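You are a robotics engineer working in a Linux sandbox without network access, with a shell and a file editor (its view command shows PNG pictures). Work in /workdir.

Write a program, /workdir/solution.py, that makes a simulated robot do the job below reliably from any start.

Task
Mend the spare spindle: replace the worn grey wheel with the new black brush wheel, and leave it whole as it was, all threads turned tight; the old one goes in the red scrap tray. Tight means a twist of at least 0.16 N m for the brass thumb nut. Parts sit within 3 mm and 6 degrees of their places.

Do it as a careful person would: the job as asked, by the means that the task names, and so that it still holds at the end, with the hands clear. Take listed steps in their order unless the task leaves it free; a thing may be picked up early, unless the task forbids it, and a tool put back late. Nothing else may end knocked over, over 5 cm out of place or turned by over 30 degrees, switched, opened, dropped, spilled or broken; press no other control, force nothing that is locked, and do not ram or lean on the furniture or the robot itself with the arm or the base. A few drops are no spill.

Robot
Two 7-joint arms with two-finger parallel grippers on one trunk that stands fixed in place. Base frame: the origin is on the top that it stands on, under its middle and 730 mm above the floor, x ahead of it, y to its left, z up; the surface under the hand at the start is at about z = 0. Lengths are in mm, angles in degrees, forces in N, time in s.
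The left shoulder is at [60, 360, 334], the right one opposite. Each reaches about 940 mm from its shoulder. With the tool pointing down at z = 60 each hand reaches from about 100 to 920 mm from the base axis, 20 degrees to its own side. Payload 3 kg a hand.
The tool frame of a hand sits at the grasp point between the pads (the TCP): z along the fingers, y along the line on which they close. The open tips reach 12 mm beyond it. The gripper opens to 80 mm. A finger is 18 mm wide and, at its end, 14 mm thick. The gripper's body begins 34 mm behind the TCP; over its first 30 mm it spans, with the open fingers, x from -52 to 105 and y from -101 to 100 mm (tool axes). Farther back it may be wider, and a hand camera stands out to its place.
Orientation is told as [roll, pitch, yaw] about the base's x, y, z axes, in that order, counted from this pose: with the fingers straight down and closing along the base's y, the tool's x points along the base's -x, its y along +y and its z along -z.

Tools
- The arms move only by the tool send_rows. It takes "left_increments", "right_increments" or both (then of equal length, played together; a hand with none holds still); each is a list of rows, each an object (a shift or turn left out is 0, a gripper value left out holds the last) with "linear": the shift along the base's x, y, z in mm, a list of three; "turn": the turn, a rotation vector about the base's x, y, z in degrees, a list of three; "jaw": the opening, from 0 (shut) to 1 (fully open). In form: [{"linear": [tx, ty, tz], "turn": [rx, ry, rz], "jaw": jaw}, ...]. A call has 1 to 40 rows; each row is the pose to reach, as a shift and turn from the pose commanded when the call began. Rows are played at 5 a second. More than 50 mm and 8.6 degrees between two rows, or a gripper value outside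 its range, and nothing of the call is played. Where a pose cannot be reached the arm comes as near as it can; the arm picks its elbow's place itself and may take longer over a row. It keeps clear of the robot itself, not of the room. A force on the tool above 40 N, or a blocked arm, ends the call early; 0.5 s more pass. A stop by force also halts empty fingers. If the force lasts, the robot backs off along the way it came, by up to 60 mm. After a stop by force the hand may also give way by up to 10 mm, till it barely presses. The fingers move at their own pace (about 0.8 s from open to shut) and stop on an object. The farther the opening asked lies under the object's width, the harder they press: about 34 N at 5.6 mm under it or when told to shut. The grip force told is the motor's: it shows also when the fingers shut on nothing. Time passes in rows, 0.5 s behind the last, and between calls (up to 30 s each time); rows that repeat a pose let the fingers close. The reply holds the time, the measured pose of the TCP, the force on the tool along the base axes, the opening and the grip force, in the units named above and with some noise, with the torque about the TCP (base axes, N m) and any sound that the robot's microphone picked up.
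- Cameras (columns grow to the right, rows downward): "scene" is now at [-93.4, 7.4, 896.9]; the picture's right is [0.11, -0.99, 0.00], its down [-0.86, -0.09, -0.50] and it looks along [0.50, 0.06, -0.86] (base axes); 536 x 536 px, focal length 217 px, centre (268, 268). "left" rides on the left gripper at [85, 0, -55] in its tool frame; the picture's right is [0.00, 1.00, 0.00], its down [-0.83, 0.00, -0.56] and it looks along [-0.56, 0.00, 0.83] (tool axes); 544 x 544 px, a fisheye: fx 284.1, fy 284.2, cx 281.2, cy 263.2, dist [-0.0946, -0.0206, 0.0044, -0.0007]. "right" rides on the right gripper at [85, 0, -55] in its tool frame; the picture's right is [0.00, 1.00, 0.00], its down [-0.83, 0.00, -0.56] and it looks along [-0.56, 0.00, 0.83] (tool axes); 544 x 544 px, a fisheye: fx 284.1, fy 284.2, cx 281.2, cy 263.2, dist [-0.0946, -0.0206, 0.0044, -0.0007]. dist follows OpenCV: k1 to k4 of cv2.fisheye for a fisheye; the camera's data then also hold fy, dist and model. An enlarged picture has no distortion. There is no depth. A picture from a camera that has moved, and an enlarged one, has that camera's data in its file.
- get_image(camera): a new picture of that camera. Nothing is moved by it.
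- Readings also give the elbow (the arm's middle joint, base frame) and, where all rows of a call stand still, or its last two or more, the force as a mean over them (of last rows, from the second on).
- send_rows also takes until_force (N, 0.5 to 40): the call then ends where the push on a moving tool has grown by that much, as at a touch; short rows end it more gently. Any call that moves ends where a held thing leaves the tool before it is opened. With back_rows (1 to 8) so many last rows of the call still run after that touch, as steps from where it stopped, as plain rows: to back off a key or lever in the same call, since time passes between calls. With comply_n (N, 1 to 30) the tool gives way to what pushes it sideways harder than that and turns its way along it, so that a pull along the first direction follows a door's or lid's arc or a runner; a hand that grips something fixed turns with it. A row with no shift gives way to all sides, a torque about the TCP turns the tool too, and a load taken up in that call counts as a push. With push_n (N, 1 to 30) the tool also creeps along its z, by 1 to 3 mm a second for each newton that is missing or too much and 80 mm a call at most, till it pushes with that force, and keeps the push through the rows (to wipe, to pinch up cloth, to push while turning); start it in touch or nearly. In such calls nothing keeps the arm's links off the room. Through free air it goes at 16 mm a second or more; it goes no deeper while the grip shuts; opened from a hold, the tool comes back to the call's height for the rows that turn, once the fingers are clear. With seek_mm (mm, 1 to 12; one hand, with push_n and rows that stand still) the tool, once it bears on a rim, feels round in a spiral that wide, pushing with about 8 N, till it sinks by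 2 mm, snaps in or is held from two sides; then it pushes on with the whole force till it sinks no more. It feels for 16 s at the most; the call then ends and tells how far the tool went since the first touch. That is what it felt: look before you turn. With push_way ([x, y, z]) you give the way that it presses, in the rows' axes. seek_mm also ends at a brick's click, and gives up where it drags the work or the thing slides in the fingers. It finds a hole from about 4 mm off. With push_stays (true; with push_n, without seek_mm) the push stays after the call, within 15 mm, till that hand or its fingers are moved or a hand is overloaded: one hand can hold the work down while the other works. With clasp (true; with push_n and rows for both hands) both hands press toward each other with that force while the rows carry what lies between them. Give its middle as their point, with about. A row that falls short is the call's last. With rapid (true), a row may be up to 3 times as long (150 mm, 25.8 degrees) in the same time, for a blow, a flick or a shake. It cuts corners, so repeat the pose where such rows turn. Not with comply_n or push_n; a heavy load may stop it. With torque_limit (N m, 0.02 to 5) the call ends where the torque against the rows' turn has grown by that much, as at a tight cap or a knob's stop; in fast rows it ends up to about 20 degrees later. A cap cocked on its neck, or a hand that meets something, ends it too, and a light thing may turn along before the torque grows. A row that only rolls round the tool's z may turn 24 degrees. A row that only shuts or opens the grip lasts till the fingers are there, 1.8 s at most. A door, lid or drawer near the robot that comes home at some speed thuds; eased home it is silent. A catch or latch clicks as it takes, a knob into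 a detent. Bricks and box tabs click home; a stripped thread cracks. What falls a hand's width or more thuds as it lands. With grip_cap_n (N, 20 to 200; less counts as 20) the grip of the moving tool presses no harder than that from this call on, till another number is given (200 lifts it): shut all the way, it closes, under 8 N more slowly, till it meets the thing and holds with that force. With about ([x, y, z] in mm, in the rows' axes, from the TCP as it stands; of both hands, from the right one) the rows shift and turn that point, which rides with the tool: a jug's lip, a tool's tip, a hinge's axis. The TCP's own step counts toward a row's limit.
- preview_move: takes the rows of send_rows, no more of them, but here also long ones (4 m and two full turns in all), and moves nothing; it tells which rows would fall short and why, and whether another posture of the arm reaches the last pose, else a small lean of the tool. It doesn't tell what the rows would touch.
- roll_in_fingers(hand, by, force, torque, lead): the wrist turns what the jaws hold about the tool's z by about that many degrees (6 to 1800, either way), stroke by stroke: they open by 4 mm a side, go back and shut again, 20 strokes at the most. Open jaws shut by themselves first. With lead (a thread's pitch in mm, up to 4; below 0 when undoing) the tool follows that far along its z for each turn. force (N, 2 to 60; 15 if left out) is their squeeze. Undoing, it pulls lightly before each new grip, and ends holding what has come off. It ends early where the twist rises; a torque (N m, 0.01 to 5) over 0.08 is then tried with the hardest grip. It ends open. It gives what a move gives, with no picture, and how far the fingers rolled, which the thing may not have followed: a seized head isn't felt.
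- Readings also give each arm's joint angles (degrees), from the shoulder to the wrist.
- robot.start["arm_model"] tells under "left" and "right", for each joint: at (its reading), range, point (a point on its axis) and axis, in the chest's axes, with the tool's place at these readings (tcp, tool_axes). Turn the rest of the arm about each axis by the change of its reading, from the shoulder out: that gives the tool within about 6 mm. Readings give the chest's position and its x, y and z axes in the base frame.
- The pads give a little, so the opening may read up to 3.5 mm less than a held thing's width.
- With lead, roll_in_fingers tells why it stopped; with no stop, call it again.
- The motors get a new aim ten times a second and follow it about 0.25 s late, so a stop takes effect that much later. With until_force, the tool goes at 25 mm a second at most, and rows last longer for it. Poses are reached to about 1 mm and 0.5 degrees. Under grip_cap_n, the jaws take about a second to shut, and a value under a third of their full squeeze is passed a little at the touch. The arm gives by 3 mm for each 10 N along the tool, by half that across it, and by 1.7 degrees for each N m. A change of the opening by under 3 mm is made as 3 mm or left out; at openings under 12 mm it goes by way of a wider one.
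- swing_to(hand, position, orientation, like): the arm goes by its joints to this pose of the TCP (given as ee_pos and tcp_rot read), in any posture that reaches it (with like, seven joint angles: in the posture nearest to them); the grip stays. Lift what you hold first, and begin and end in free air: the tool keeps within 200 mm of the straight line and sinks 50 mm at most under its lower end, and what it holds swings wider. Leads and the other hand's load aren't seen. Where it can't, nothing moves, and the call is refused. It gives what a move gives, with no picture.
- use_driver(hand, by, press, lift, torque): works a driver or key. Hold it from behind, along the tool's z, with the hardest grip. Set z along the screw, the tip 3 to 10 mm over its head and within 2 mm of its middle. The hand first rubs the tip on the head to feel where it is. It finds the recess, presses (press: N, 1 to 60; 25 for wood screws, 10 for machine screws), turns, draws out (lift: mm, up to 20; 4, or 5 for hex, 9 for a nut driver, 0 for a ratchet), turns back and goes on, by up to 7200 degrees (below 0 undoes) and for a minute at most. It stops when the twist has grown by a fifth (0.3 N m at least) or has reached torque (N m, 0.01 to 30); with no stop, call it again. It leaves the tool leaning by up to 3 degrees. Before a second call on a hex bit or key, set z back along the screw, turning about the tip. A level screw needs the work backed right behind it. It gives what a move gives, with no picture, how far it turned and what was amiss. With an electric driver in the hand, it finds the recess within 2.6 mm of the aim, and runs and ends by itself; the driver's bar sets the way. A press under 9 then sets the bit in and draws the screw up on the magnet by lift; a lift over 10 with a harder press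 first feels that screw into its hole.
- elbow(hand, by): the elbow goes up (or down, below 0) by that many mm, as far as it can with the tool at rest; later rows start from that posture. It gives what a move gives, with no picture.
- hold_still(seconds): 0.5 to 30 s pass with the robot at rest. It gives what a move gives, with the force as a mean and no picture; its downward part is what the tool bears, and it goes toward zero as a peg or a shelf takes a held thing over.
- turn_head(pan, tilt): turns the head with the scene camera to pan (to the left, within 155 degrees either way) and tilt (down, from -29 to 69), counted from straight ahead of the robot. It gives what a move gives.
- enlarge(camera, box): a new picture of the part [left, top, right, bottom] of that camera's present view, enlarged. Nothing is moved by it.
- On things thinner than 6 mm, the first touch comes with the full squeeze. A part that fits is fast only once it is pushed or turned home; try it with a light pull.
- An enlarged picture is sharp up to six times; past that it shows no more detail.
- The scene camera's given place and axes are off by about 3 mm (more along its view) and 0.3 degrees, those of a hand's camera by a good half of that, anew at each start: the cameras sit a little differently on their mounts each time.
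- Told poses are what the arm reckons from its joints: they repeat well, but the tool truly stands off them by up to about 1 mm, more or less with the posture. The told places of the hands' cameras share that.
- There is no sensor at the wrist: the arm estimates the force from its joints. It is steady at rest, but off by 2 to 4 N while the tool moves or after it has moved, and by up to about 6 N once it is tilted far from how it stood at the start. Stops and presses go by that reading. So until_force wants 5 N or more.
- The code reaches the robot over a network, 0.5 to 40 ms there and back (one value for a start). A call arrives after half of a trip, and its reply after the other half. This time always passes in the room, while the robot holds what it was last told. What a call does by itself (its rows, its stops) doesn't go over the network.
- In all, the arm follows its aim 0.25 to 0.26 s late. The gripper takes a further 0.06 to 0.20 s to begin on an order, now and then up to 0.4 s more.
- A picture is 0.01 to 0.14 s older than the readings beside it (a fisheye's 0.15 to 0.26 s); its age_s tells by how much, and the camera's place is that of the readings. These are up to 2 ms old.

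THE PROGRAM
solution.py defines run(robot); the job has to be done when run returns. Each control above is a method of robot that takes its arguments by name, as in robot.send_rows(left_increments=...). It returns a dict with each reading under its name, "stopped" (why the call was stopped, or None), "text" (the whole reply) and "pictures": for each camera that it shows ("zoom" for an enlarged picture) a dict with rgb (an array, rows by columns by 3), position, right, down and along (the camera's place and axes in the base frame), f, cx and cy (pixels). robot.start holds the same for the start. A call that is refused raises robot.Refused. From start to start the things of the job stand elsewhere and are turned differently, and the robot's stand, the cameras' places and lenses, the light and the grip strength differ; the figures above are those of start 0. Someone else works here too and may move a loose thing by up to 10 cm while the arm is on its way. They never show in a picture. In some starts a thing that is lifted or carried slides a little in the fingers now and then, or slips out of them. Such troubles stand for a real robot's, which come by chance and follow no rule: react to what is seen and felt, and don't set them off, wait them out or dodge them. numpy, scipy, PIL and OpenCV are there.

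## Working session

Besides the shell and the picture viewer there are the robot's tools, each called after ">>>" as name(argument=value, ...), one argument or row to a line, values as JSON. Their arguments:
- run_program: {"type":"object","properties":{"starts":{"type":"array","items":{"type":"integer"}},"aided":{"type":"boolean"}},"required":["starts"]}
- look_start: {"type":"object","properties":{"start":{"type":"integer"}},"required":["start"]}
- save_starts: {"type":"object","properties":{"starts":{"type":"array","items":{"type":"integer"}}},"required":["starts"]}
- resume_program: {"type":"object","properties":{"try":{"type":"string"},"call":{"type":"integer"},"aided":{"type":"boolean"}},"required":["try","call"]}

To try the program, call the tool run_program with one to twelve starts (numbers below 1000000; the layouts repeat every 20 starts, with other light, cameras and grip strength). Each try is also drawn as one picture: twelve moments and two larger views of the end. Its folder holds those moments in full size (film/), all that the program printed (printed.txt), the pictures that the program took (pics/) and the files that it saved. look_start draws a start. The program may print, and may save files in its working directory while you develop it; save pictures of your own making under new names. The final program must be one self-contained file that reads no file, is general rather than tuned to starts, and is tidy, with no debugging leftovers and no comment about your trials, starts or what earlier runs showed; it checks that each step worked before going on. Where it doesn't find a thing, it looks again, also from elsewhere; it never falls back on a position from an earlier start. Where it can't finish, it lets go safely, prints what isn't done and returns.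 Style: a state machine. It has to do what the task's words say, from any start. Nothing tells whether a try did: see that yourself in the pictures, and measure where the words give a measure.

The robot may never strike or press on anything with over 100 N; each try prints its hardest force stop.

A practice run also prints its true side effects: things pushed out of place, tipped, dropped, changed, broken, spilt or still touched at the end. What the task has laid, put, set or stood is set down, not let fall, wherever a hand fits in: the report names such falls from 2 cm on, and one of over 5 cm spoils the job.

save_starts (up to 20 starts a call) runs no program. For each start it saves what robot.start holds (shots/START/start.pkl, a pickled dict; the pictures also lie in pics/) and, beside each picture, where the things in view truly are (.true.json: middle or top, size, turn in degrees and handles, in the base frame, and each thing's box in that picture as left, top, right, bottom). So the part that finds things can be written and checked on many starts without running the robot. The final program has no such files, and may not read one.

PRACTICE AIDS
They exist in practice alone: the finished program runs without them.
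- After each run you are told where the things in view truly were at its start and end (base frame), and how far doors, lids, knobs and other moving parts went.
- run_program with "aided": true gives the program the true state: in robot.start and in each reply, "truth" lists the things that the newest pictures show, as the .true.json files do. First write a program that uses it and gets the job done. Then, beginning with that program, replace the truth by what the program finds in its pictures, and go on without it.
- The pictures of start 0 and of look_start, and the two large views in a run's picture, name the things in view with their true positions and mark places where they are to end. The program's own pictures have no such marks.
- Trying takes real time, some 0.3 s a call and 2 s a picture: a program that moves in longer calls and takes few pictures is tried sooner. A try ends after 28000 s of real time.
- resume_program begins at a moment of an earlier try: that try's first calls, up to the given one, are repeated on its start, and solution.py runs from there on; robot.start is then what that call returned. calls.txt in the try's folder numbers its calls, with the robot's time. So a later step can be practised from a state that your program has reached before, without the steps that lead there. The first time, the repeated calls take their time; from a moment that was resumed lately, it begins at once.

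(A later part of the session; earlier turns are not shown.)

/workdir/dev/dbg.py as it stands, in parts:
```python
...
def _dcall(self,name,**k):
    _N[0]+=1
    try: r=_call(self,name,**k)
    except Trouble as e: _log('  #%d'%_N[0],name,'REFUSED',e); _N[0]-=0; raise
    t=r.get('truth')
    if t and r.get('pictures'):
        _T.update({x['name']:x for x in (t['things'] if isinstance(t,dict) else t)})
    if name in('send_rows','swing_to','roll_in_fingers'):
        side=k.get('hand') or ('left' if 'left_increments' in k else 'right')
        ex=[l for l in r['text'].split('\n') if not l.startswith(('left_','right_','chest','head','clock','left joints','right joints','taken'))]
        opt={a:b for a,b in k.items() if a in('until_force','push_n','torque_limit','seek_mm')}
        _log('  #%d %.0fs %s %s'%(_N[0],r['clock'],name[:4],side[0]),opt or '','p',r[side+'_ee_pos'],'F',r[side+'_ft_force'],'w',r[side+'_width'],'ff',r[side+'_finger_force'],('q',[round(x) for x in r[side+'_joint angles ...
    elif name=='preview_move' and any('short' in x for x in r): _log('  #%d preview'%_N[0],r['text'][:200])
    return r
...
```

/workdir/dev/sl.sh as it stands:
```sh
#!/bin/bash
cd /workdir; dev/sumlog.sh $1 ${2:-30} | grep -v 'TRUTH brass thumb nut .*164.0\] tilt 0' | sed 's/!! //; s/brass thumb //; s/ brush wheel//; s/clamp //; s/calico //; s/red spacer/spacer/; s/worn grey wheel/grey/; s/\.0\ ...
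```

```bash
cd /workdir; f(){ cut -c1-${1:-190} | sed 's/; the commanded pose.*//; s/until_force/uf/; s/stops so far.*N | //; s/ (left hand)//; s/the force on the tool//'; }; echo 226; sed -n '211,262p' runs/029_start226/log.txt | grep -v 'w 5[0-9]' | f 150; echo normal; sed -n '58,72p' runs/029_start226/log.txt | f 150; echo 223; grep -B9 'brown brush wheel sticks' runs/029_start223/log.txt | f 150
```

```text
226
  #239 326s send l  p [234.7, -195.3, 179.1] F [-0.3, -0.1, 1.4] w 35.3 ff 34.1  
  #240 329s send l  p [234.7, -195.0, 180.2] F [-2.9, -0.2, 0.3] w 35.7 ff 33.9  
  #241 330s send l {'uf': 6.0} p [234.7, -195.0, 180.2] F [-1.7, -0.8, 0.2] w 35.3 ff 33.2  stopped in
  #242 331s send l  p [234.7, -195.0, 180.2] F [-1.4, -0.7, 0.3] w 35.3 ff 33.7  
  #245 337s send l  p [234.7, -195.7, 180.3] F [-0.5, -0.5, 0.9] w 35.3 ff 33.8  
  #246 341s send l  p [235.8, -194.9, 181.8] F [1.6, -0.4, 2.5] w 35.3 ff 34.0  
  #247 342s send l {'uf': 6.0} p [235.8, -194.9, 181.8] F [-0.5, -1.1, 0.3] w 35.3 ff 33.7  stopped in
  #248 343s send l  p [235.7, -194.9, 181.8] F [1.8, -1.7, 0.2] w 35.3 ff 33.7  
  #251 348s send l  p [234.6, -195.1, 181.3] F [-1.1, -0.9, 0.4] w 35.3 ff 34.1  
  #252 351s send l  p [235.3, -194.8, 182.4] F [1.3, -0.2, 0.9] w 35.7 ff 33.7  
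  #253 352s send l {'uf': 6.0} p [235.3, -194.8, 182.4] F [0.3, 0.2, 1.1] w 35.3 ff 33.5  stopped in r
  #254 353s send l  p [235.3, -194.8, 182.4] F [0.4, 0.1, 0.9] w 35.3 ff 33.8  
  #257 358s send l  p [234.9, -195.0, 182.2] F [-4.3, 0.2, 0.9] w 35.3 ff 34.1  
  #258 361s send l  p [235.6, -194.8, 183.0] F [-0.6, -1.4, 0.3] w 35.3 ff 33.9  
  #259 362s send l {'uf': 6.0} p [235.4, -195.0, 183.1] F [-1.8, -0.9, 0.9] w 35.3 ff 33.6  stopped in
  #260 363s send l  p [235.5, -195.0, 183.0] F [-1.8, -0.8, 0.9] w 35.3 ff 34.1  
!! undo_nut: the nut has not come free
== recover brass thumb nut t=367 call 262
  #263 368s send l  p [234.6, -195.3, 183.1] F [-1.0, 0.0, 1.0] w 68.4 ff 0.0  
  #264 370s send l {'uf': 14.0} p [235.2, -195.3, 209.8] F [-0.2, 0.1, 0.7] w 68.4 ff 0.1  
  #265 370s send l  p [235.4, -194.7, 219.9] F [0.2, 0.8, -1.2] w 68.4 ff 0.1  
!! TRUTH brass thumb nut [235.0, -195.0, 174.0] tilt 0 [165.0, 182.0] hand [ 235.4 -194.7  219.9]
== undo_nut brass thumb nut t=370 call 266
  #268 372s send l  p [234.7, -195.1, 340.5] F [-1.1, -0.9, 0.3] w 68.4 ff 0.1  
  #269 372s swin l  p [227.6, -190.5, 340.3] F [0.2, -1.5, -0.6] w 68.4 ff 0.1 ('q', [65, 4, 8, 112, -1, 63, -196], 'dq', 8) 
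  #271 374s send l  p [227.9, -190.8, 219.9] F [-0.1, -0.3, 0.0] w 80.2 ff 0.1  
    gauge_top #273 brass thumb nut 0.91 [ 235.  -195.   181.8] err [-0.  -0.  -0.2] tilt 0 0.1s
  #276 379s send l  p [234.5, -195.1, 179.2] F [0.6, -1.2, 0.8] w 35.3 ff 34.2  
  #277 382s send l  p [235.0, -195.1, 179.6] F [-0.6, -0.4, 0.2] w 35.3 ff 33.3  
  #278 383s send l {'uf': 6.0} p [234.7, -195.3, 184.5] F [-0.4, 0.1, 0.3] w 35.3 ff 34.2  
== lift_off brass thumb nut t=383 call 278
  #279 384s send l {'uf': 14.0} p [234.7, -195.1, 185.8] F [0.3, 0.6, 0.6] w 35.3 ff 34.1  
== park brass thumb nut t=384 call 279
  #281 387s send l  p [359.9, -74.6, 219.6] F [-2.1, -1.2, -0.1] w 35.3 ff 34.0  
  #282 388s send l  p [359.7, -74.8, 58.9] F [0.8, 0.3, -1.0] w 35.3 ff 34.2  
  #283 391s send l {'uf': 8.0} p [359.8, -75.0, 17.3] F [-0.3, -0.2, -0.6] w 35.3 ff 34.0  
  #284 392s send l {'uf': 6.0} p [360.0, -74.9, 14.0] F [0.7, -0.2, -0.9] w 35.3 ff 33.9  
  #285 393s send l  p [360.0, -74.9, 13.9] F [0.7, -0.3, -0.2] w 79.4 ff 0.0  
  #286 395s send l  p [359.7, -74.5, 219.8] F [-0.6, 0.3, 0.0] w 79.4 ff 0.1  
    spot_part #288 brass thumb nut 0.92 [360. -75.  17.] err [0. 0. 0.] tilt 0 0.0s
normal
  #76 110s send l  p [234.6, -194.8, 175.4] F [-2.0, -1.0, -0.8] w 35.7 ff 33.6  
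  #77 111s send l  p [234.6, -194.7, 175.4] F [-1.6, -0.6, -0.7] w 51.7 ff 0.0  
  #78 114s send l  p [234.7, -195.0, 175.7] F [-0.7, -0.6, 0.6] w 51.7 ff 0.1  
  #79 115s send l  p [234.7, -194.9, 175.5] F [-2.0, -0.2, 0.4] w 35.7 ff 34.0  
  #80 118s send l  p [234.6, -194.8, 176.8] F [-1.6, -0.9, 0.4] w 35.7 ff 34.2  
  #81 119s send l {'uf': 6.0} p [234.6, -194.8, 176.8] F [-1.2, -0.8, -0.5] w 35.7 ff 33.9  stopped in row 4: the force on the to
  #82 120s send l  p [234.6, -194.8, 176.8] F [-1.0, -1.0, 0.0] w 35.7 ff 33.8  
  #83 121s send l  p [234.7, -194.8, 176.8] F [-0.8, -1.1, 0.2] w 51.7 ff 0.0  
  #84 124s send l  p [235.3, -194.9, 177.5] F [0.1, -1.0, 0.0] w 51.7 ff 0.1  
  #85 125s send l  p [234.8, -195.0, 177.4] F [0.3, -1.0, -0.5] w 35.7 ff 34.2  
  #86 128s send l  p [234.9, -194.5, 177.8] F [0.1, -0.7, 0.1] w 35.7 ff 33.5  
  #87 129s send l {'uf': 6.0} p [235.0, -195.3, 183.4] F [0.0, -1.2, -0.6] w 35.7 ff 33.3  
== lift_off brass thumb nut t=129 call 87
  #88 130s send l {'uf': 14.0} p [234.9, -195.1, 186.0] F [-0.8, -0.8, -0.9] w 35.7 ff 33.6  
== park brass thumb nut t=130 call 88
223
  #444 585s send l {'uf': 14.0} p [288.7, -145.0, 185.7] F [-1.0, -2.0, -0.6] w 40.9 ff 42.8  stopped in row 3: the force on the 
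  #445 586s send l  p [287.4, -145.1, 187.9] F [1.4, -1.9, -1.7] w 40.9 ff 42.5  
  #446 587s send l {'uf': 14.0} p [286.6, -145.3, 186.2] F [-1.6, -0.6, 1.0] w 40.7 ff 42.1  stopped in row 3: the force on the t
  #447 587s send l  p [288.3, -146.0, 187.3] F [-1.9, -0.8, -1.0] w 40.7 ff 42.4  
  #448 588s send l {'uf': 14.0} p [288.5, -146.4, 186.3] F [-0.1, -1.6, 0.6] w 40.7 ff 42.3  stopped in row 3: the force on the t
  #449 589s send l  p [288.2, -144.9, 187.3] F [1.2, -4.1, -2.0] w 40.7 ff 42.6  
  #450 590s send l {'uf': 14.0} p [288.0, -144.5, 186.2] F [-0.4, -1.6, -0.4] w 40.7 ff 42.2  stopped in row 3: the force on the 
  #451 591s send l  p [287.5, -146.0, 187.8] F [1.6, 0.9, -2.1] w 40.7 ff 42.4  
  #452 592s send l  p [287.6, -145.9, 187.9] F [0.5, -0.2, -1.0] w 40.7 ff 42.8  
!! put_on: the brown brush wheel sticks on the shaft
```

```bash
cd /workdir; grep 'spot_pa\|^==\|!!' runs/029_start238/log.txt | awk '/forced slip red/{p=1} /== take_off|== pick_up/{p=0} p' | sed 's/red spacer //; s/ tilt.*s$//' | awk '!/spot_pa/ || $3>0.3' | cut -c1-110 | head -50
```

```text
!! park: forced slip r 68
== recover t=209 call 145
!! TRUTH [215.0, -5.0, 96.0] tilt 0 [88.0, 104.0] hand [192.3  34.2 220. ]
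== search t=210 call 148
    spot_part #160 0.38 [268.1  13.6  32. ] err [ 53.1  18.6 -72. ]
    spot_part #161 0.31 [262.  220.7  16. ] err [ 47.  225.7 -88. ]
    spot_part #161 0.37 [267.1  13.6  32. ] err [ 52.1  18.6 -72. ]
    spot_patch #161 0.34 [277.2 376.4   7.5] err [ 62.2 381.4 -96.5]
    spot_part #163 0.32 [ 271.5 -109.4   32. ] err [  56.5 -104.4  -72. ]
    spot_patch #163 0.96 [213.1  56.8   7.5] err [ -1.9  61.8 -96.5]
== examine t=220 call 163
!! fit_pose #178 0.01 [206.8  40.5  27.8] tilt 74 bearing -90 true ([215.0, -5.0, 96.0], 0)
!! examine: that is not the red spacer
== recover t=243 call 178
!! TRUTH [215.0, -5.0, 96.0] tilt 0 [88.0, 104.0] hand [333.4 -22.2 220.1]
== search t=246 call 180
    spot_part #192 0.37 [268.1  13.6  32. ] err [ 53.1  18.6 -72. ]
    spot_part #193 0.31 [260.9 220.7  16. ] err [ 45.9 225.7 -88. ]
    spot_part #193 0.37 [267.1  13.6  32. ] err [ 52.1  18.6 -72. ]
    spot_patch #193 0.34 [278.4 376.4   7.5] err [ 63.4 381.4 -96.5]
    spot_part #195 0.32 [ 271.5 -109.4   32. ] err [  56.5 -104.4  -72. ]
    spot_part #196 0.32 [ 68.5 250.5  32. ] err [-146.5  255.5  -72. ]
    spot_part #199 0.32 [380.4 226.4  32. ] err [165.4 231.4 -72. ]
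    spot_part #214 0.35 [262.9 216.7  16. ] err [ 47.9 221.7 -88. ]
    spot_part #214 0.33 [258.8 216.   32. ] err [ 43.8 221.  -72. ]
    spot_part #248 0.40 [391.  218.3  16. ] err [176.  223.3 -88. ]
    spot_part #248 0.37 [392.  218.3  32. ] err [177.  223.3 -72. ]
    spot_part #255 0.34 [397.5 349.8  32. ] err [182.5 354.8 -72. ]
    spot_part #262 0.89 [214.3  -5.2 104. ] err [-0.7 -0.2  0. ]
    spot_part #262 0.54 [217.1 -22.  180. ] err [  2.1 -17.   76. ]
    spot_part #262 0.86 [215.   -7.3 116. ] err [ 0.  -2.3 12. ]
== examine t=345 call 262
!! fit_pose #277 1.18 [214.7  -4.7  96.2] tilt 1 bearing -65 true ([215.0, -5.0, 96.0], 0)
== fetch t=359 call 277
== park t=379 call 290
== examine t=392 call 297
    spot_patch #305 0.96 [177.8 101.4   7.5] err [-3.2 -0.6 -8.5]
!! fit_pose #315 1.38 [181. 101.   8.] tilt 1 bearing -71 true ([181.0, 102.0, 8.0], 0)
!! put_on: forced slip r 86
== recover t=682 call 517
!! TRUTH [207.0, 44.0, 8.0] tilt 0 [0.0, 16.0] hand [218.4  16.7 219.9]
== search t=683 call 519
    spot_part #527 0.31 [240.9 -45.1 104. ] err [ 33.9 -89.1  88. ]
    spot_part #541 0.31 [ 271.8 -109.6   32. ] err [  64.8 -153.6   16. ]
    spot_part #542 0.32 [ 69.  250.5  32. ] err [-138.   206.5   16. ]
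    spot_part #545 0.36 [259.3 348.   16. ] err [ 52.3 304.    0. ]
    spot_part #545 0.35 [258.6 346.4  32. ] err [ 51.6 302.4  16. ]
    spot_patch #545 0.43 [386.  198.3   7.5] err [179.  154.3  -8.5]
    spot_part #560 0.33 [258.3 217.4  16. ] err [ 51.3 173.4   0. ]
    spot_part #560 0.34 [254.4 216.7  32. ] err [ 47.4 172.7  16. ]
```

```bash
cd /workdir && ls && ls dev src && wc -l src/*.py && cat dev/build.sh && cat dev/ed.py && cat src/a_facts.py
```

```text
dev
pics
runs
shots
solution.py
src
start0
dev:
ana.py
build.sh
dbg.py
e1.py
e10.py
e2.py
e3.py
e4.py
e5.py
e6.py
e7.py
e8.py
e9.py
e_job_old.py
ed.py
env.py
fits.py
gdata.py
kin.py
lib.py
mont.py
nth.py
shots.py
sl.sh
src_014
src_015
sumlog.sh
t1.py
texp.py
tfetch.py
tfit.py
tfit.sh
tgauge.py
tpatch.py
tplan.py
tru.py
tsurvey.py
tsv.py
tsv2.py
x_drop.py
x_probe.py
x_slip.py
x_slip2.py

src:
a_facts.py
b_vision.py
c_plan.py
d_hand.py
e_job.py
  185 src/a_facts.py
  328 src/b_vision.py
  399 src/c_plan.py
  211 src/d_hand.py
  701 src/e_job.py
 1824 total
#!/bin/bash
cd /workdir; cat src/[a-z]_*.py > solution.py
if [ "$1" = dbg ]; then cat dev/dbg.py >> solution.py; fi
python3 -c "import ast;ast.parse(open('solution.py').read())" && wc -l solution.py
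def sub(p,old,new):
    s=open(p).read(); assert s.count(old)==1,(p,old,s.count(old)); open(p,'w').write(s.replace(old,new))
def between(p,a,b,new):
    s=open(p).read(); i=s.index(a); j=s.index(b,i); open(p,'w').write(s[:i]+new+s[j:])
F='/workdir/src/a_facts.py'; J='/workdir/src/e_job.py'; P='/workdir/src/c_plan.py'; V='/workdir/src/b_vision.py'; H='/workdir/src/d_hand.py'
"""Mend the spare spindle: the worn grey wheel goes in the scrap tray, the black one takes its place.

Lengths are in mm, angles in degrees, forces in N, and places in the robot's base frame.
"""
import itertools
from collections import Counter
from dataclasses import dataclass, field
from functools import cached_property

import cv2
import numpy as np
from scipy import ndimage, optimize, signal
from scipy.spatial.distance import cdist
from scipy.spatial.transform import Rotation


# ---------------------------------------------------------------------------- the things of the job

@dataclass(frozen=True)
class Colour:
    """A colour as logarithms of red/green, blue/green and brightness, less those of the table."""
    mean: tuple
    spread: tuple
    glares: bool = False


TABLE = Colour((0.0, 0.0, 0.0), (0.06, 0.08, 2.0))
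BRASS = Colour((0.33, -0.85, 0.1), (0.2, 0.42, 1.0), glares=True)
STEEL = Colour((0.12, 0.13, 0.6), (0.08, 0.1, 0.9), glares=True)
ZINC = Colour((0.15, 0.08, 0.2), (0.08, 0.1, 0.5), glares=True)
WOOD = Colour((0.34, -0.21, 0.22), (0.1, 0.13, 0.5), glares=True)
CALICO = Colour((0.15, 0.04, 0.48), (0.08, 0.1, 0.35), glares=True)
RED = Colour((0.64, 0.1, -0.18), (0.25, 0.15, 0.6))
BROWN_BRISTLE = Colour((0.58, -0.2, -0.8), (0.18, 0.18, 0.5))
GREY_BRISTLE = Colour((0.16, 0.07, -0.38), (0.1, 0.12, 0.45))
BLACK_BRISTLE = Colour((0.14, 0.12, -1.05), (0.12, 0.15, 0.4))

LEAN = 47.0                         # leaning so far, the hand's body passes beside the shaft
LEANS = (0.0, 25.0, 50.0, -30.0)    # at these, the hand's body clears the table
DISC_RADIUS, BOSS_RADIUS, BORE_RADIUS, HUB_HEIGHT = 49.0, 12.0, 6.5, 12.0


@dataclass(frozen=True)
class Part:
    """A round part with a bore. The fingers hold its hub. Under that, a wheel has a disc and the nut a boss."""
    name: str
    height: float
    hub: float          # radius
    hub_colour: Colour
    grip: float         # height of the TCP over the part's top while it is held
    lean: float = LEAN
    disc_colour: Colour = None
    boss: bool = False

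    @property
    def radius(self):
        return DISC_RADIUS if self.disc_colour else self.hub

    @property
    def reversible(self):
        return not (self.disc_colour or self.boss)

    @property
    def hub_height(self):
        return self.height if self.reversible else HUB_HEIGHT

    @property
    def bodies(self):
        """Its cylinders from the top down: radius, colour, and the depths of their faces under the top."""
        bodies = [(self.hub, self.hub_colour, 0.0, self.hub_height)]
        if self.boss:
            bodies.append((BOSS_RADIUS, self.hub_colour, HUB_HEIGHT, self.height))
        if self.disc_colour:
            bodies.append((DISC_RADIUS, self.disc_colour, HUB_HEIGHT, self.height))
            bodies.append((self.hub, self.hub_colour, self.height, self.height))
        return bodies


NUT = Part('brass thumb nut', 17.0, 17.55, BRASS, -3.0, lean=0.0, boss=True)
FLANGE = Part('clamp flange', 9.0, 24.0, STEEL, 7.5)
MOP = Part('calico mop', 30.0, 21.0, WOOD, 4.5, disc_colour=CALICO)
SPACER = Part('red spacer', 16.0, 15.0, RED, 3.0)
BROWN = Part('brown brush wheel', 30.0, 21.0, WOOD, 4.5, disc_colour=BROWN_BRISTLE)
GREY = Part('worn grey wheel', 30.0, 21.0, ZINC, 4.5, disc_colour=GREY_BRISTLE)
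BLACK = Part('black brush wheel', 30.0, 21.0, WOOD, 4.5, disc_colour=BLACK_BRISTLE)
AS_FOUND = [GREY, BROWN, SPACER, MOP, FLANGE, NUT]
MENDED = [BLACK, BROWN, SPACER, MOP, FLANGE, NUT]

SHOULDER_Z, SHAFT_TIP_Z, SHAFT_RADIUS, NUT_TOP_Z, PITCH = 40.0, 166.0, 6.0, 172.6, 1.5
PLATE_HALF, PLATE_HEIGHT = (55.0, 75.0), 16.0
TRAY_HALF, TRAY_HEIGHT, TRAY_FLOOR = 80.0, 30.0, 4.0
LEAFLET_HALF, LEAFLET_DEPTH, LEAFLET_HEIGHT, LEAFLET_SLANT = 210.0, 193.0, 265.0, 134.0

TABLE_MIDDLE = np.array([400.0, -100.0, 0.0])       # roughly
HOVER = 45.0            # over a grip, for a last look
CARRY_Z = 220.0         # a held part clears the shaft
SWING_Z = 340.0         # a swinging hand clears everything on the table


class Trouble(Exception):
    """A step did not work out as it should."""


class DeadEnd(Trouble):
    """A trouble that trying again will not cure."""


def seated_top(part):
    """Height of a part's top when it sits on the spindle."""
    if part is NUT:
        return NUT_TOP_Z
    order = AS_FOUND if part is GREY else MENDED
    return SHOULDER_Z + sum(other.height for other in order[:order.index(part) + 1])


# ---------------------------------------------------------------------------- geometry

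UP = np.array([0.0, 0.0, 1.0])
FINGERS_DOWN = np.diag([-1.0, 1.0, -1.0])


def at(xy, z):
    """Points from their places on the table and their heights."""
    xy = np.asarray(xy, float)[..., :2]
    z = np.asarray(z, float)[..., None]
    shape = np.broadcast_shapes(xy.shape[:-1], z.shape[:-1])
    return np.concatenate([np.broadcast_to(xy, shape + (2,)), np.broadcast_to(z, shape + (1,))], -1)


def heading(angle):
    """Level unit vectors."""
    angle = np.radians(angle)
    return np.stack([np.cos(angle), np.sin(angle), np.zeros_like(angle)], -1)


def tool_axes(azimuth, lean):
    """Tool axes, as columns, with the camera's side toward azimuth and the fingers leaning that way."""
    ahead, lean = heading(azimuth), np.radians(lean)
    z = ahead * np.sin(lean) - UP * np.cos(lean)
    x = ahead * np.cos(lean) + UP * np.sin(lean)
    return np.stack([x, np.cross(z, x), z], -1)


def about_up(angle):
    """The matrix of a turn round the upright."""
    return Rotation.from_euler('z', angle, degrees=True).as_matrix()


def turn_between(start, end):
    """Rotation vectors, in degrees about the base's axes."""
    change = end @ np.swapaxes(start, -1, -2)
    return Rotation.from_matrix(change.reshape(-1, 3, 3)).as_rotvec(degrees=True).reshape(change.shape[:-1])


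def grip_place(xy, azimuth, lean):
    """Where the TCP stands when the lowest corner of the pads is abreast of an axis at xy."""
    return np.asarray(xy)[..., :2] - 2.5 * lean / LEAN * heading(azimuth)[..., :2]


def lowest_grip(lean):
    """The height of the TCP at which the fingertips just clear the table."""
    return 1.5 + 12.0 * np.cos(np.radians(lean)) + 9.0 * abs(np.sin(np.radians(lean)))


def bearing(vector):
    return np.degrees(np.arctan2(vector[1], vector[0]))


def length(vectors):
    return np.linalg.norm(vectors, axis=-1)


def best_of(entries):
    """Of entries that begin with a score, the one with the highest."""
    return max(entries, key=lambda entry: entry[0])


def ranked(entries):
    """The things of (score, thing) pairs, from the highest score down."""
    return [thing for _, thing in sorted(entries, key=lambda entry: -entry[0])]


def wrapped(angle):
    return (angle + 180.0) % 360.0 - 180.0
```

```bash
cd /workdir && cat src/b_vision.py
```

```text
# ---------------------------------------------------------------------------- seeing

class View:
    """A picture and the camera that took it."""

    def __init__(self, picture, shift=0.0):
        self.picture = picture
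        self.rgb = picture['rgb'].astype(np.float32)
        self.position = np.array(picture['position']) + shift
        self.axes = np.array([picture['right'], picture['down'], picture['along']])

    def pixels(self, points):
        """Columns and rows at which points show."""
        picture = self.picture
        x, y, z = np.moveaxis((points - self.position) @ self.axes.T, -1, 0)
        if picture.get('model') == 'fisheye':
            aside = np.hypot(x, y) + 1e-9
            angle = np.arctan2(aside, z)
            scale = angle * np.polyval([*picture['dist'][::-1], 1.0], np.minimum(angle, 1.3) ** 2) / aside
        else:
            scale = 1.0 / np.maximum(z, 1e-3)
        return np.stack([picture['cx'] + picture['f'] * x * scale,
                         picture['cy'] + picture.get('fy', picture['f']) * y * scale], -1)

    def grain(self, point):
        """How many mm of a level plane one pixel covers there."""
        corners = self.pixels(point + np.array([[0.0, 0.0, 0.0], [1.0, 0.0, 0.0], [0.0, 1.0, 0.0]]))
        return abs(np.linalg.det(corners[1:] - corners[0]) + 1e-9) ** -0.5

    def sample(self, image, points):
        """The values of an image of this view at a table of points; 0 where they are out of view."""
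        where = np.clip(self.pixels(points) - 0.5, -9.0, 9999.0).astype(np.float32)
        return cv2.remap(image, where, None, cv2.INTER_LINEAR)

    def box_round(self, centre, half):
        """The square of this picture that shows a level square round a point."""
        corners = self.pixels(centre + half * np.array([[1, 1, 0], [1, -1, 0], [-1, 1, 0], [-1, -1, 0]]))
        size = min(self.rgb.shape[:2])
        side = float(np.clip(np.ptp(corners, axis=0).max(), size / 6, size * 0.7))
        left, top = np.clip(self.pixels(centre) - side / 2, 0, size - side - 1)
        return [int(left), int(top), int(left + side), int(top + side)]


class Plan:
    """A level square as a view shows it, drawn to scale: rows along x, columns along y."""

    def __init__(self, view, centre, half, finest, coarsest=None):
        grain = view.grain(centre)
        self.step = float(np.clip(0.8 * grain, finest, coarsest or 4.0 * finest))
        ticks = np.arange(-int(half / self.step), int(half / self.step) + 1) * self.step
        self.points = centre + at(np.stack(np.meshgrid(ticks, ticks, indexing='ij'), -1), 0.0)
        smooth = cv2.GaussianBlur(view.rgb, (0, 0), max(0.5, 0.45 * self.step / grain))
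        self.logs = np.log(view.sample(smooth, self.points) + 3.0)
        self.seen = view.sample(np.ones(smooth.shape[:2], np.float32), self.points) > 0.99
        self.lit = self.seen & (self.logs[..., 1] > np.log(25.0)) & (self.logs.max(-1) < np.log(250.0))

    def cells(self, points):
        """Columns and rows of this plan that lie under points."""
        return ((points - self.points[0, 0])[..., 1::-1] / self.step).astype(np.float32)

    @cached_property
    def tones(self):
        """Colours against the table's, which takes out the light and the camera's cast."""
        red, green, blue = np.moveaxis(cv2.GaussianBlur(self.logs, (0, 0), 0.8), -1, 0)
        tones = np.stack([red - green, blue - green, green], -1)
        hues = tones[self.lit][:, :2]
        if len(hues) < 100:
            raise Trouble('the place is out of view')
        table = np.median(hues[hues[:, 0] <= np.quantile(hues[:, 0], 0.25)], 0)
        for _ in range(4):
            near = length((hues - table) / TABLE.spread[:2]) < 1.0
            table = hues[near].mean(0) if near.any() else table
        tones[..., :2] -= table
        weight = self.seen * np.exp(-0.5 * length(tones[..., :2] / TABLE.spread[:2]) ** 4) + 1e-6
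        reach = int(110.0 / self.step) | 1
        tones[..., 2] -= cv2.blur(weight * green, (reach, reach)) / cv2.blur(weight, (reach, reach))
        return tones

    def like(self, colour):
        """From 0 to 1: how like this colour each point is."""
        like = np.exp(-0.35 * length((self.tones - colour.mean) / colour.spread) ** 2)
        glare = 0.8 * colour.glares * np.clip((np.exp(self.logs[..., 0]) - 238.0) / 14.0, 0.0, 1.0)
        return self.seen * np.maximum(like, glare)

    def table(self):
        return np.clip((self.like(TABLE) - 0.3) / 0.35, 0.0, 1.0).astype(np.float32)

    def _polar(self, radius):
        ticks = np.arange(-int(radius / self.step) - 3, int(radius / self.step) + 4) * self.step
        offsets = ticks[:, None] + 1j * ticks[None, :]
        return np.abs(offsets), np.angle(offsets)

    def zone(self, values, inner, outer):
        """The mean of the values in a ring round each point."""
        distance, _ = self._polar(outer)
        ring = (distance >= inner) & (distance <= outer)
        return signal.fftconvolve(values, ring / ring.sum(), 'same')

    @cached_property
    def edges(self):
        """Complex numbers: how clear an edge is at each point, and twice the angle of the slope across it."""
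        along_x, along_y = (ndimage.gaussian_filter(self.logs, (1, 1, 0), order) for order in ((1, 0, 0), (0, 1, 0)))
        slope = along_x + 1j * along_y
        edges = (slope ** 2).sum(-1) / ((np.abs(slope) ** 2).sum(-1) + 0.03 ** 2)
        return (edges * ndimage.binary_erosion(self.seen, iterations=3)).astype(np.complex64)

    def rings(self, radii):
        """From 0 to 1 for each radius: how much of such a circle round each point is an edge."""
        for radius in radii:
            distance, angle = self._polar(radius)
            ring = np.exp(-0.5 * ((distance - radius) / (0.7 * self.step)) ** 2)
            yield signal.fftconvolve(self.edges, ring * np.exp(-2j * angle) / ring.sum(), 'same').real

    def support(self, strokes, shifts):
        """For each shift of these strokes (pairs of points): how many mm of them follow edges, less those that miss."""
        way = (strokes[:, 1] - strokes[:, 0]) @ [1.0, 1j, 0.0] + 1e-6
        cells = self.cells(strokes.mean(1)[:, None] + at(shifts, 0.0))
        edges = cv2.remap(self.edges[..., None].view(np.float32), cells, None, cv2.INTER_LINEAR) @ [1.0, 1j]
        return -(way.conj() ** 2 / abs(way) @ edges).real - 0.25 * abs(way).sum()

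    def best(self, scores, centre, reach, allowed=None):
        """The highest peak of the scores that is within reach of the centre and allowed, and its point."""
        scores = np.where(length(self.points[..., :2] - centre[:2]) <= reach, scores, -np.inf)
        peaks = scores == ndimage.maximum_filter(scores, 9)
        order = np.argsort(-scores[peaks])[:200]
        scores, points = scores[peaks][order], self.points[peaks][order]
        if allowed:
            scores = np.where(allowed(points), scores, 0.0)
        return scores.max(), points[scores.argmax()]


def spot_part(view, part, centre, reach, allowed=None):
    """Seeks a part that lies flat with its top at the centre's height, by outline and colours: score and place."""
    plan = Plan(view, centre, reach + part.radius + 25.0, 0.7)
    outline, bore = plan.rings((part.hub, BORE_RADIUS))
    marks = [0.6 * outline + 0.4 * bore, plan.zone(plan.like(part.hub_colour), BORE_RADIUS + 2.0, part.hub - 2.0)]
    if part.disc_colour:
        marks.append(plan.zone(plan.like(part.disc_colour), part.hub + 8.0, DISC_RADIUS - 7.0))
    else:
        marks.append(0.25 + plan.zone(plan.table(), part.hub + 8.0, part.hub + 16.0))
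    scores = np.prod(np.clip(marks, 0.0, 1.0), 0) ** (1 / 3) * np.clip(marks[0] / 0.45, 0.0, 1.0)
    return plan.best(scores, centre, reach, allowed)


def spot_patch(view, part, centre, reach, vacant):
    """Seeks a part that lies anyhow, as a patch of its colours and size where the table should be vacant."""
    plan = Plan(view, centre, reach + part.radius + 25.0, 1.2)
    clear = vacant(along_ray(view, plan.points[1::3, 1::3], 0.0)).astype(np.float32)
    strange = cv2.resize(clear, plan.seen.shape) * plan.seen * (1.0 - plan.table())
    like = strange * np.clip(np.max([plan.like(body[1]) for body in part.bodies], 0) / 0.4, 0.25, 1.0)
    size = np.hypot(part.radius, part.height / 2) + 2.0
    edge_on = sum(2.0 * radius * (lower - upper) for radius, _, upper, lower in part.bodies)
    filled = np.clip(plan.zone(like, 0.0, size) * np.pi * size ** 2 / edge_on, 0.0, 1.0)
    alone = np.clip(1.0 - 2.5 * plan.zone(strange, size + 3.0, size + 15.0), 0.0, 1.0)
    return plan.best(filled * alone * (0.8 + 0.2 * plan.zone(like, 0.0, size / 2)), centre, reach)


def spot_spindle(view, centre, reach, allowed=None):
    """Seeks the nut on top of the mop, with the table round that: score and place."""
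    nut = Plan(view, at(centre, NUT_TOP_Z), reach + 90.0, 1.5)
    mop = Plan(view, at(centre, seated_top(MOP) - HUB_HEIGHT), reach + 90.0, nut.step, nut.step)
    marks = [0.2 + next(nut.rings((NUT.hub,))), nut.zone(nut.like(BRASS), BORE_RADIUS + 2.0, NUT.hub - 2.0),
             next(mop.rings((DISC_RADIUS,))), mop.zone(mop.like(CALICO), 36.0, DISC_RADIUS - 3.0),
             1.5 * mop.zone(mop.table(), DISC_RADIUS + 6.0, DISC_RADIUS + 30.0)]
    return nut.best(np.prod(np.clip(marks, 0.0, 1.0), 0) ** 0.25, centre, reach, allowed)


def spot_tray(view, centre, reach):
    """Seeks the red square, of which a part may be hidden: score, place and yaw."""
    plan = Plan(view, centre, reach + 130.0, 2.5)
    red = np.clip((plan.tones[..., 0] - 0.35) / 0.2, 0.0, 1.0) * (plan.tones[..., 1] > -0.15)
    evidence = red * plan.seen - plan.table()
    ticks = np.arange(-int(145.0 / plan.step), int(145.0 / plan.step) + 1) * plan.step
    offsets = at(np.stack(np.meshgrid(ticks, ticks, indexing='ij'), -1), 0.0)
    found = []
    for yaw in np.arange(-45.0, 45.0, 5.0):
        out = np.maximum(np.abs(offsets @ heading(yaw)), np.abs(offsets @ heading(yaw + 90.0))) - TRAY_HALF
        inside, outside = (out < 0.0) & (out > -20.0), (out > 6.0) & (out < 22.0)
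        marks = [signal.fftconvolve(evidence, band / band.sum(), 'same') for band in (inside, outside)]
        found.append((*plan.best(np.sqrt(np.maximum(marks[0], 0.0) * np.maximum(-marks[1], 0.0)), centre, reach), yaw))
    return best_of(found)


def spot_edges(views):
    """The table's far, left and right edges, as most of these views show them."""
    found = []
    for view in views:
        plan = Plan(view, TABLE_MIDDLE, 850.0, 5.0)
        pieces, _ = ndimage.label(ndimage.binary_opening(plan.table() * plan.lit > 0.5, iterations=2))
        sizes = np.bincount(pieces[pieces > 0], minlength=1)
        top = plan.points[(sizes[pieces] > 0.25 * sizes.max()) & (plan.points[..., 0] > 250.0)]
        found.append(np.quantile(top[:, [0, 1, 1]] * [1, 1, -1], 0.998, 0) if len(top) else np.zeros(3))
    return np.median(found, 0) * [1, 1, -1]


def spot_leaflet(views, edges):
    """Seeks the leaflet as a shape that hides the table: its foot and yaw, or None for the foot."""
    plans = [Plan(view, TABLE_MIDDLE, 850.0, 5.0) for view in views]
    maps = [np.dstack([plan.table() * plan.lit, plan.lit]).astype(np.float32) for plan in plans]

    def table_at(feet, yaw, spots):
        """How much table shows at spots given as (back from the foot, across, up)."""
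        points = at(feet, 0.0)[:, None] + np.array(spots) @ np.array([heading(yaw), heading(yaw + 90.0), UP])
        table, lit = sum(cv2.remap(image, plan.cells(along_ray(view, points, 0.0)), None, cv2.INTER_LINEAR).sum(1)
                         for view, plan, image in zip(views, plans, maps)).T
        return (table + 0.5) / (lit + 1.0)

    slant, across = LEAFLET_SLANT / LEAFLET_HEIGHT, np.linspace(-1.0, 1.0, 15) * (LEAFLET_HALF - 8.0)
    face = [(slant * up, side, up) for up in (6.0, 15.0) for side in across]
    face += [(slant * up, side, up) for up in (30.0, 50.0, 70.0, 90.0) for side in across[[0, -1]]]
    front = [(back, side, 0.0) for back in (-7.0, -16.0) for side in across]
    flanks = [(slant * up, way * (LEAFLET_HALF + out), up) for up in (0.0, 15.0, 30.0, 50.0) for way in (-1, 1)
              for out in (8.0, 20.0)]
    feet = np.array(list(itertools.product(np.arange(250.0, edges[0] - 80.0, 5.0), np.arange(edges[2], edges[1], 8.0))))
    best = (0.3, None, 0.0)
    for yaw in np.arange(-45.0, 46.0, 3.0):
        scores = (table_at(feet, yaw, front) + table_at(feet, yaw, flanks)) / 2 - 1.5 * table_at(feet, yaw, face)
        best = best_of([best, (scores.max(), feet[scores.argmax()], yaw)])
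    return best[1:]


def gauge_top(view, part, guess, reach, rises=(0.0,), bore=True):
    """Measures the middle of a part's top from the edges of hub and bore: (share of edge found, point).

    It lies within reach of the guess, and is sought at these heights over it. Its distance from the camera comes
    from its size.
    """
    circles = (part.hub, BORE_RADIUS) if bore else (part.hub,)

    def at_rise(rise):
        centre = guess + rise * UP
        plan = Plan(view, centre, reach + part.hub + 4.0, 0.4)
        return plan.best(sum(plan.rings(circles)), centre, reach)

    _, top = best_of(map(at_rise, rises))
    smooth = cv2.GaussianBlur(view.rgb, (0, 0), 0.8) / 100.0
    spokes = np.tile(heading(np.arange(0.0, 360.0, 4.0)), (len(circles), 1))
    radii = np.repeat(circles, len(spokes) // len(circles))
    slack = max(0.12, 0.5 * view.grain(top)) + 0.2 * (part is NUT) * (radii == part.hub)
    for window in (1.5, 0.8):
        steps = np.linspace(-window, window, 31)
        points = top + (radii[:, None] + steps)[..., None] * spokes[:, None]
        contrast = length(np.gradient(ndimage.gaussian_filter1d(view.sample(smooth, points), 1.0, axis=1), axis=1))
        peak = contrast.argmax(1)
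        clear = (peak > 0) & (peak < len(steps) - 1) & (contrast.max(1) > 0.04 * window / 15 / view.grain(top) / 3)
        rays = points[np.arange(len(peak)), peak] - view.position

        def misfit(middle):
            edge = view.position + rays * (middle[2] - view.position[2]) / rays[:, 2:]
            return ((length(edge - middle) - radii) / slack)[clear]

        if clear.sum() < 20:
            return 0.0, top
        top = optimize.least_squares(misfit, top, loss='cauchy').x
    return np.sum(np.abs(misfit(top)) < 1.5) / len(radii), top


def along_ray(view, points, z):
    """The points at height z that show where these do."""
    return view.position + (points - view.position) * (z - view.position[2]) / (points[..., 2:] - view.position[2])


def showing_rims(part, top, turn, eye):
    """The rims of a part with its top there, turned so, as far as they show from an eye: short strokes."""
    circles = {(radius, depth) for radius, _, *depths in part.bodies for depth in depths}
    circles |= {(BORE_RADIUS, 0.0), (BORE_RADIUS, part.height)}
    ring = heading(np.arange(0.0, 360.0, 10.0)[:, None] + [-5.0, 5.0])
    strokes = np.vstack([radius * ring - depth * UP for radius, depth in circles])
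    rays = strokes[:, :1] + np.geomspace(1.0, 70.0, 9)[:, None] * ((eye - top) @ turn) / length(eye - top)
    aside, depth = length(rays[..., :2]), -rays[..., 2]
    hidden = np.any([(aside < radius) & (depth > upper) & (depth < lower) for radius, _, upper, lower in part.bodies],
                    (0, 2))
    return top + strokes[~hidden] @ turn.T


def fit_pose(views, part, guess, floors):
    """How a part lies near the guess on one of these levels, by its rims in several views: score, top and axis.

    A pose is the place of the part's middle and a level rotation vector.
    """
    coarse, fine = ([Plan(view, guess, 2.0 * part.radius + 20.0, part.radius / cells) for view in views]
                    for cells in (16.0, 45.0))

    def placed(pose):
        turn = Rotation.from_rotvec([*pose[3:], 0.0], degrees=True).as_matrix()
        return pose[:3] + turn[:, 2] * part.height / 2, turn

    def support(pose, plans, shifts=np.zeros((1, 2))):
        return sum(plan.support(along_ray(view, showing_rims(part, *placed(pose), view.position), guess[2]), shifts)
                   for view, plan in zip(views, plans))

    def refine(pose, plans):
        corners = pose + plans[0].step * np.vstack([np.zeros(5), np.diag([1.0, 1.0, 2.0, *[90.0 / part.radius] * 2])])
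        return optimize.minimize(lambda trial: -support(trial, plans)[0], pose, method='Nelder-Mead',
                                 options={'initial_simplex': corners, 'maxfev': 150})

    ticks = np.linspace(-0.75, 0.75, 21) * part.radius
    shifts, found = np.array(list(itertools.product(ticks, ticks))), []
    for tilt, floor in itertools.product(np.arange(0.0, 91.0 if part.reversible else 181.0, 22.5), floors):
        sine, cosine = np.sin(np.radians(tilt)), np.cos(np.radians(tilt))
        z = floor + max(radius * sine + (depth - part.height / 2) * cosine
                        for radius, _, *depths in part.bodies for depth in depths)
        for way in np.linspace(0.0, 360.0, int(24 * sine) + 1, endpoint=False):
            pose = np.r_[guess[:2], z, tilt * heading(way)[:2]]
            scores = support(pose, coarse, shifts)
            found.append((scores.max(), pose + np.r_[shifts[scores.argmax()], 0.0, 0.0, 0.0]))
    best = min((refine(refine(pose, coarse).x, fine) for pose in ranked(found)[:8]), key=lambda fit: fit.fun)
    top, turn = placed(best.x)
    return -best.fun / len(views) / (2.0 * np.pi * part.radius), top, turn[:, 2]


def sight_axis(sightings):
    """From the nut's top as seen in several poses: where its axis is, and how the camera is off on its mount.

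    A sighting is a view, the tool's axes and the point seen. All lines of sight have to meet at the nut's height.
    """
    def misfit(unknown):
        gaps = []
        for view, tool, point in sightings:
            shift = tool @ unknown[2:]
            gaps += [*(along_ray(view, point, NUT_TOP_Z - shift[2]) + shift)[:2] - unknown[:2],
                     0.3 * (point[2] + shift[2] - NUT_TOP_Z)]
        return gaps

    unknown = optimize.least_squares(misfit, np.r_[sightings[0][2][:2], 0.0, 0.0, 0.0]).x
    return unknown[:2], unknown[2:]
```

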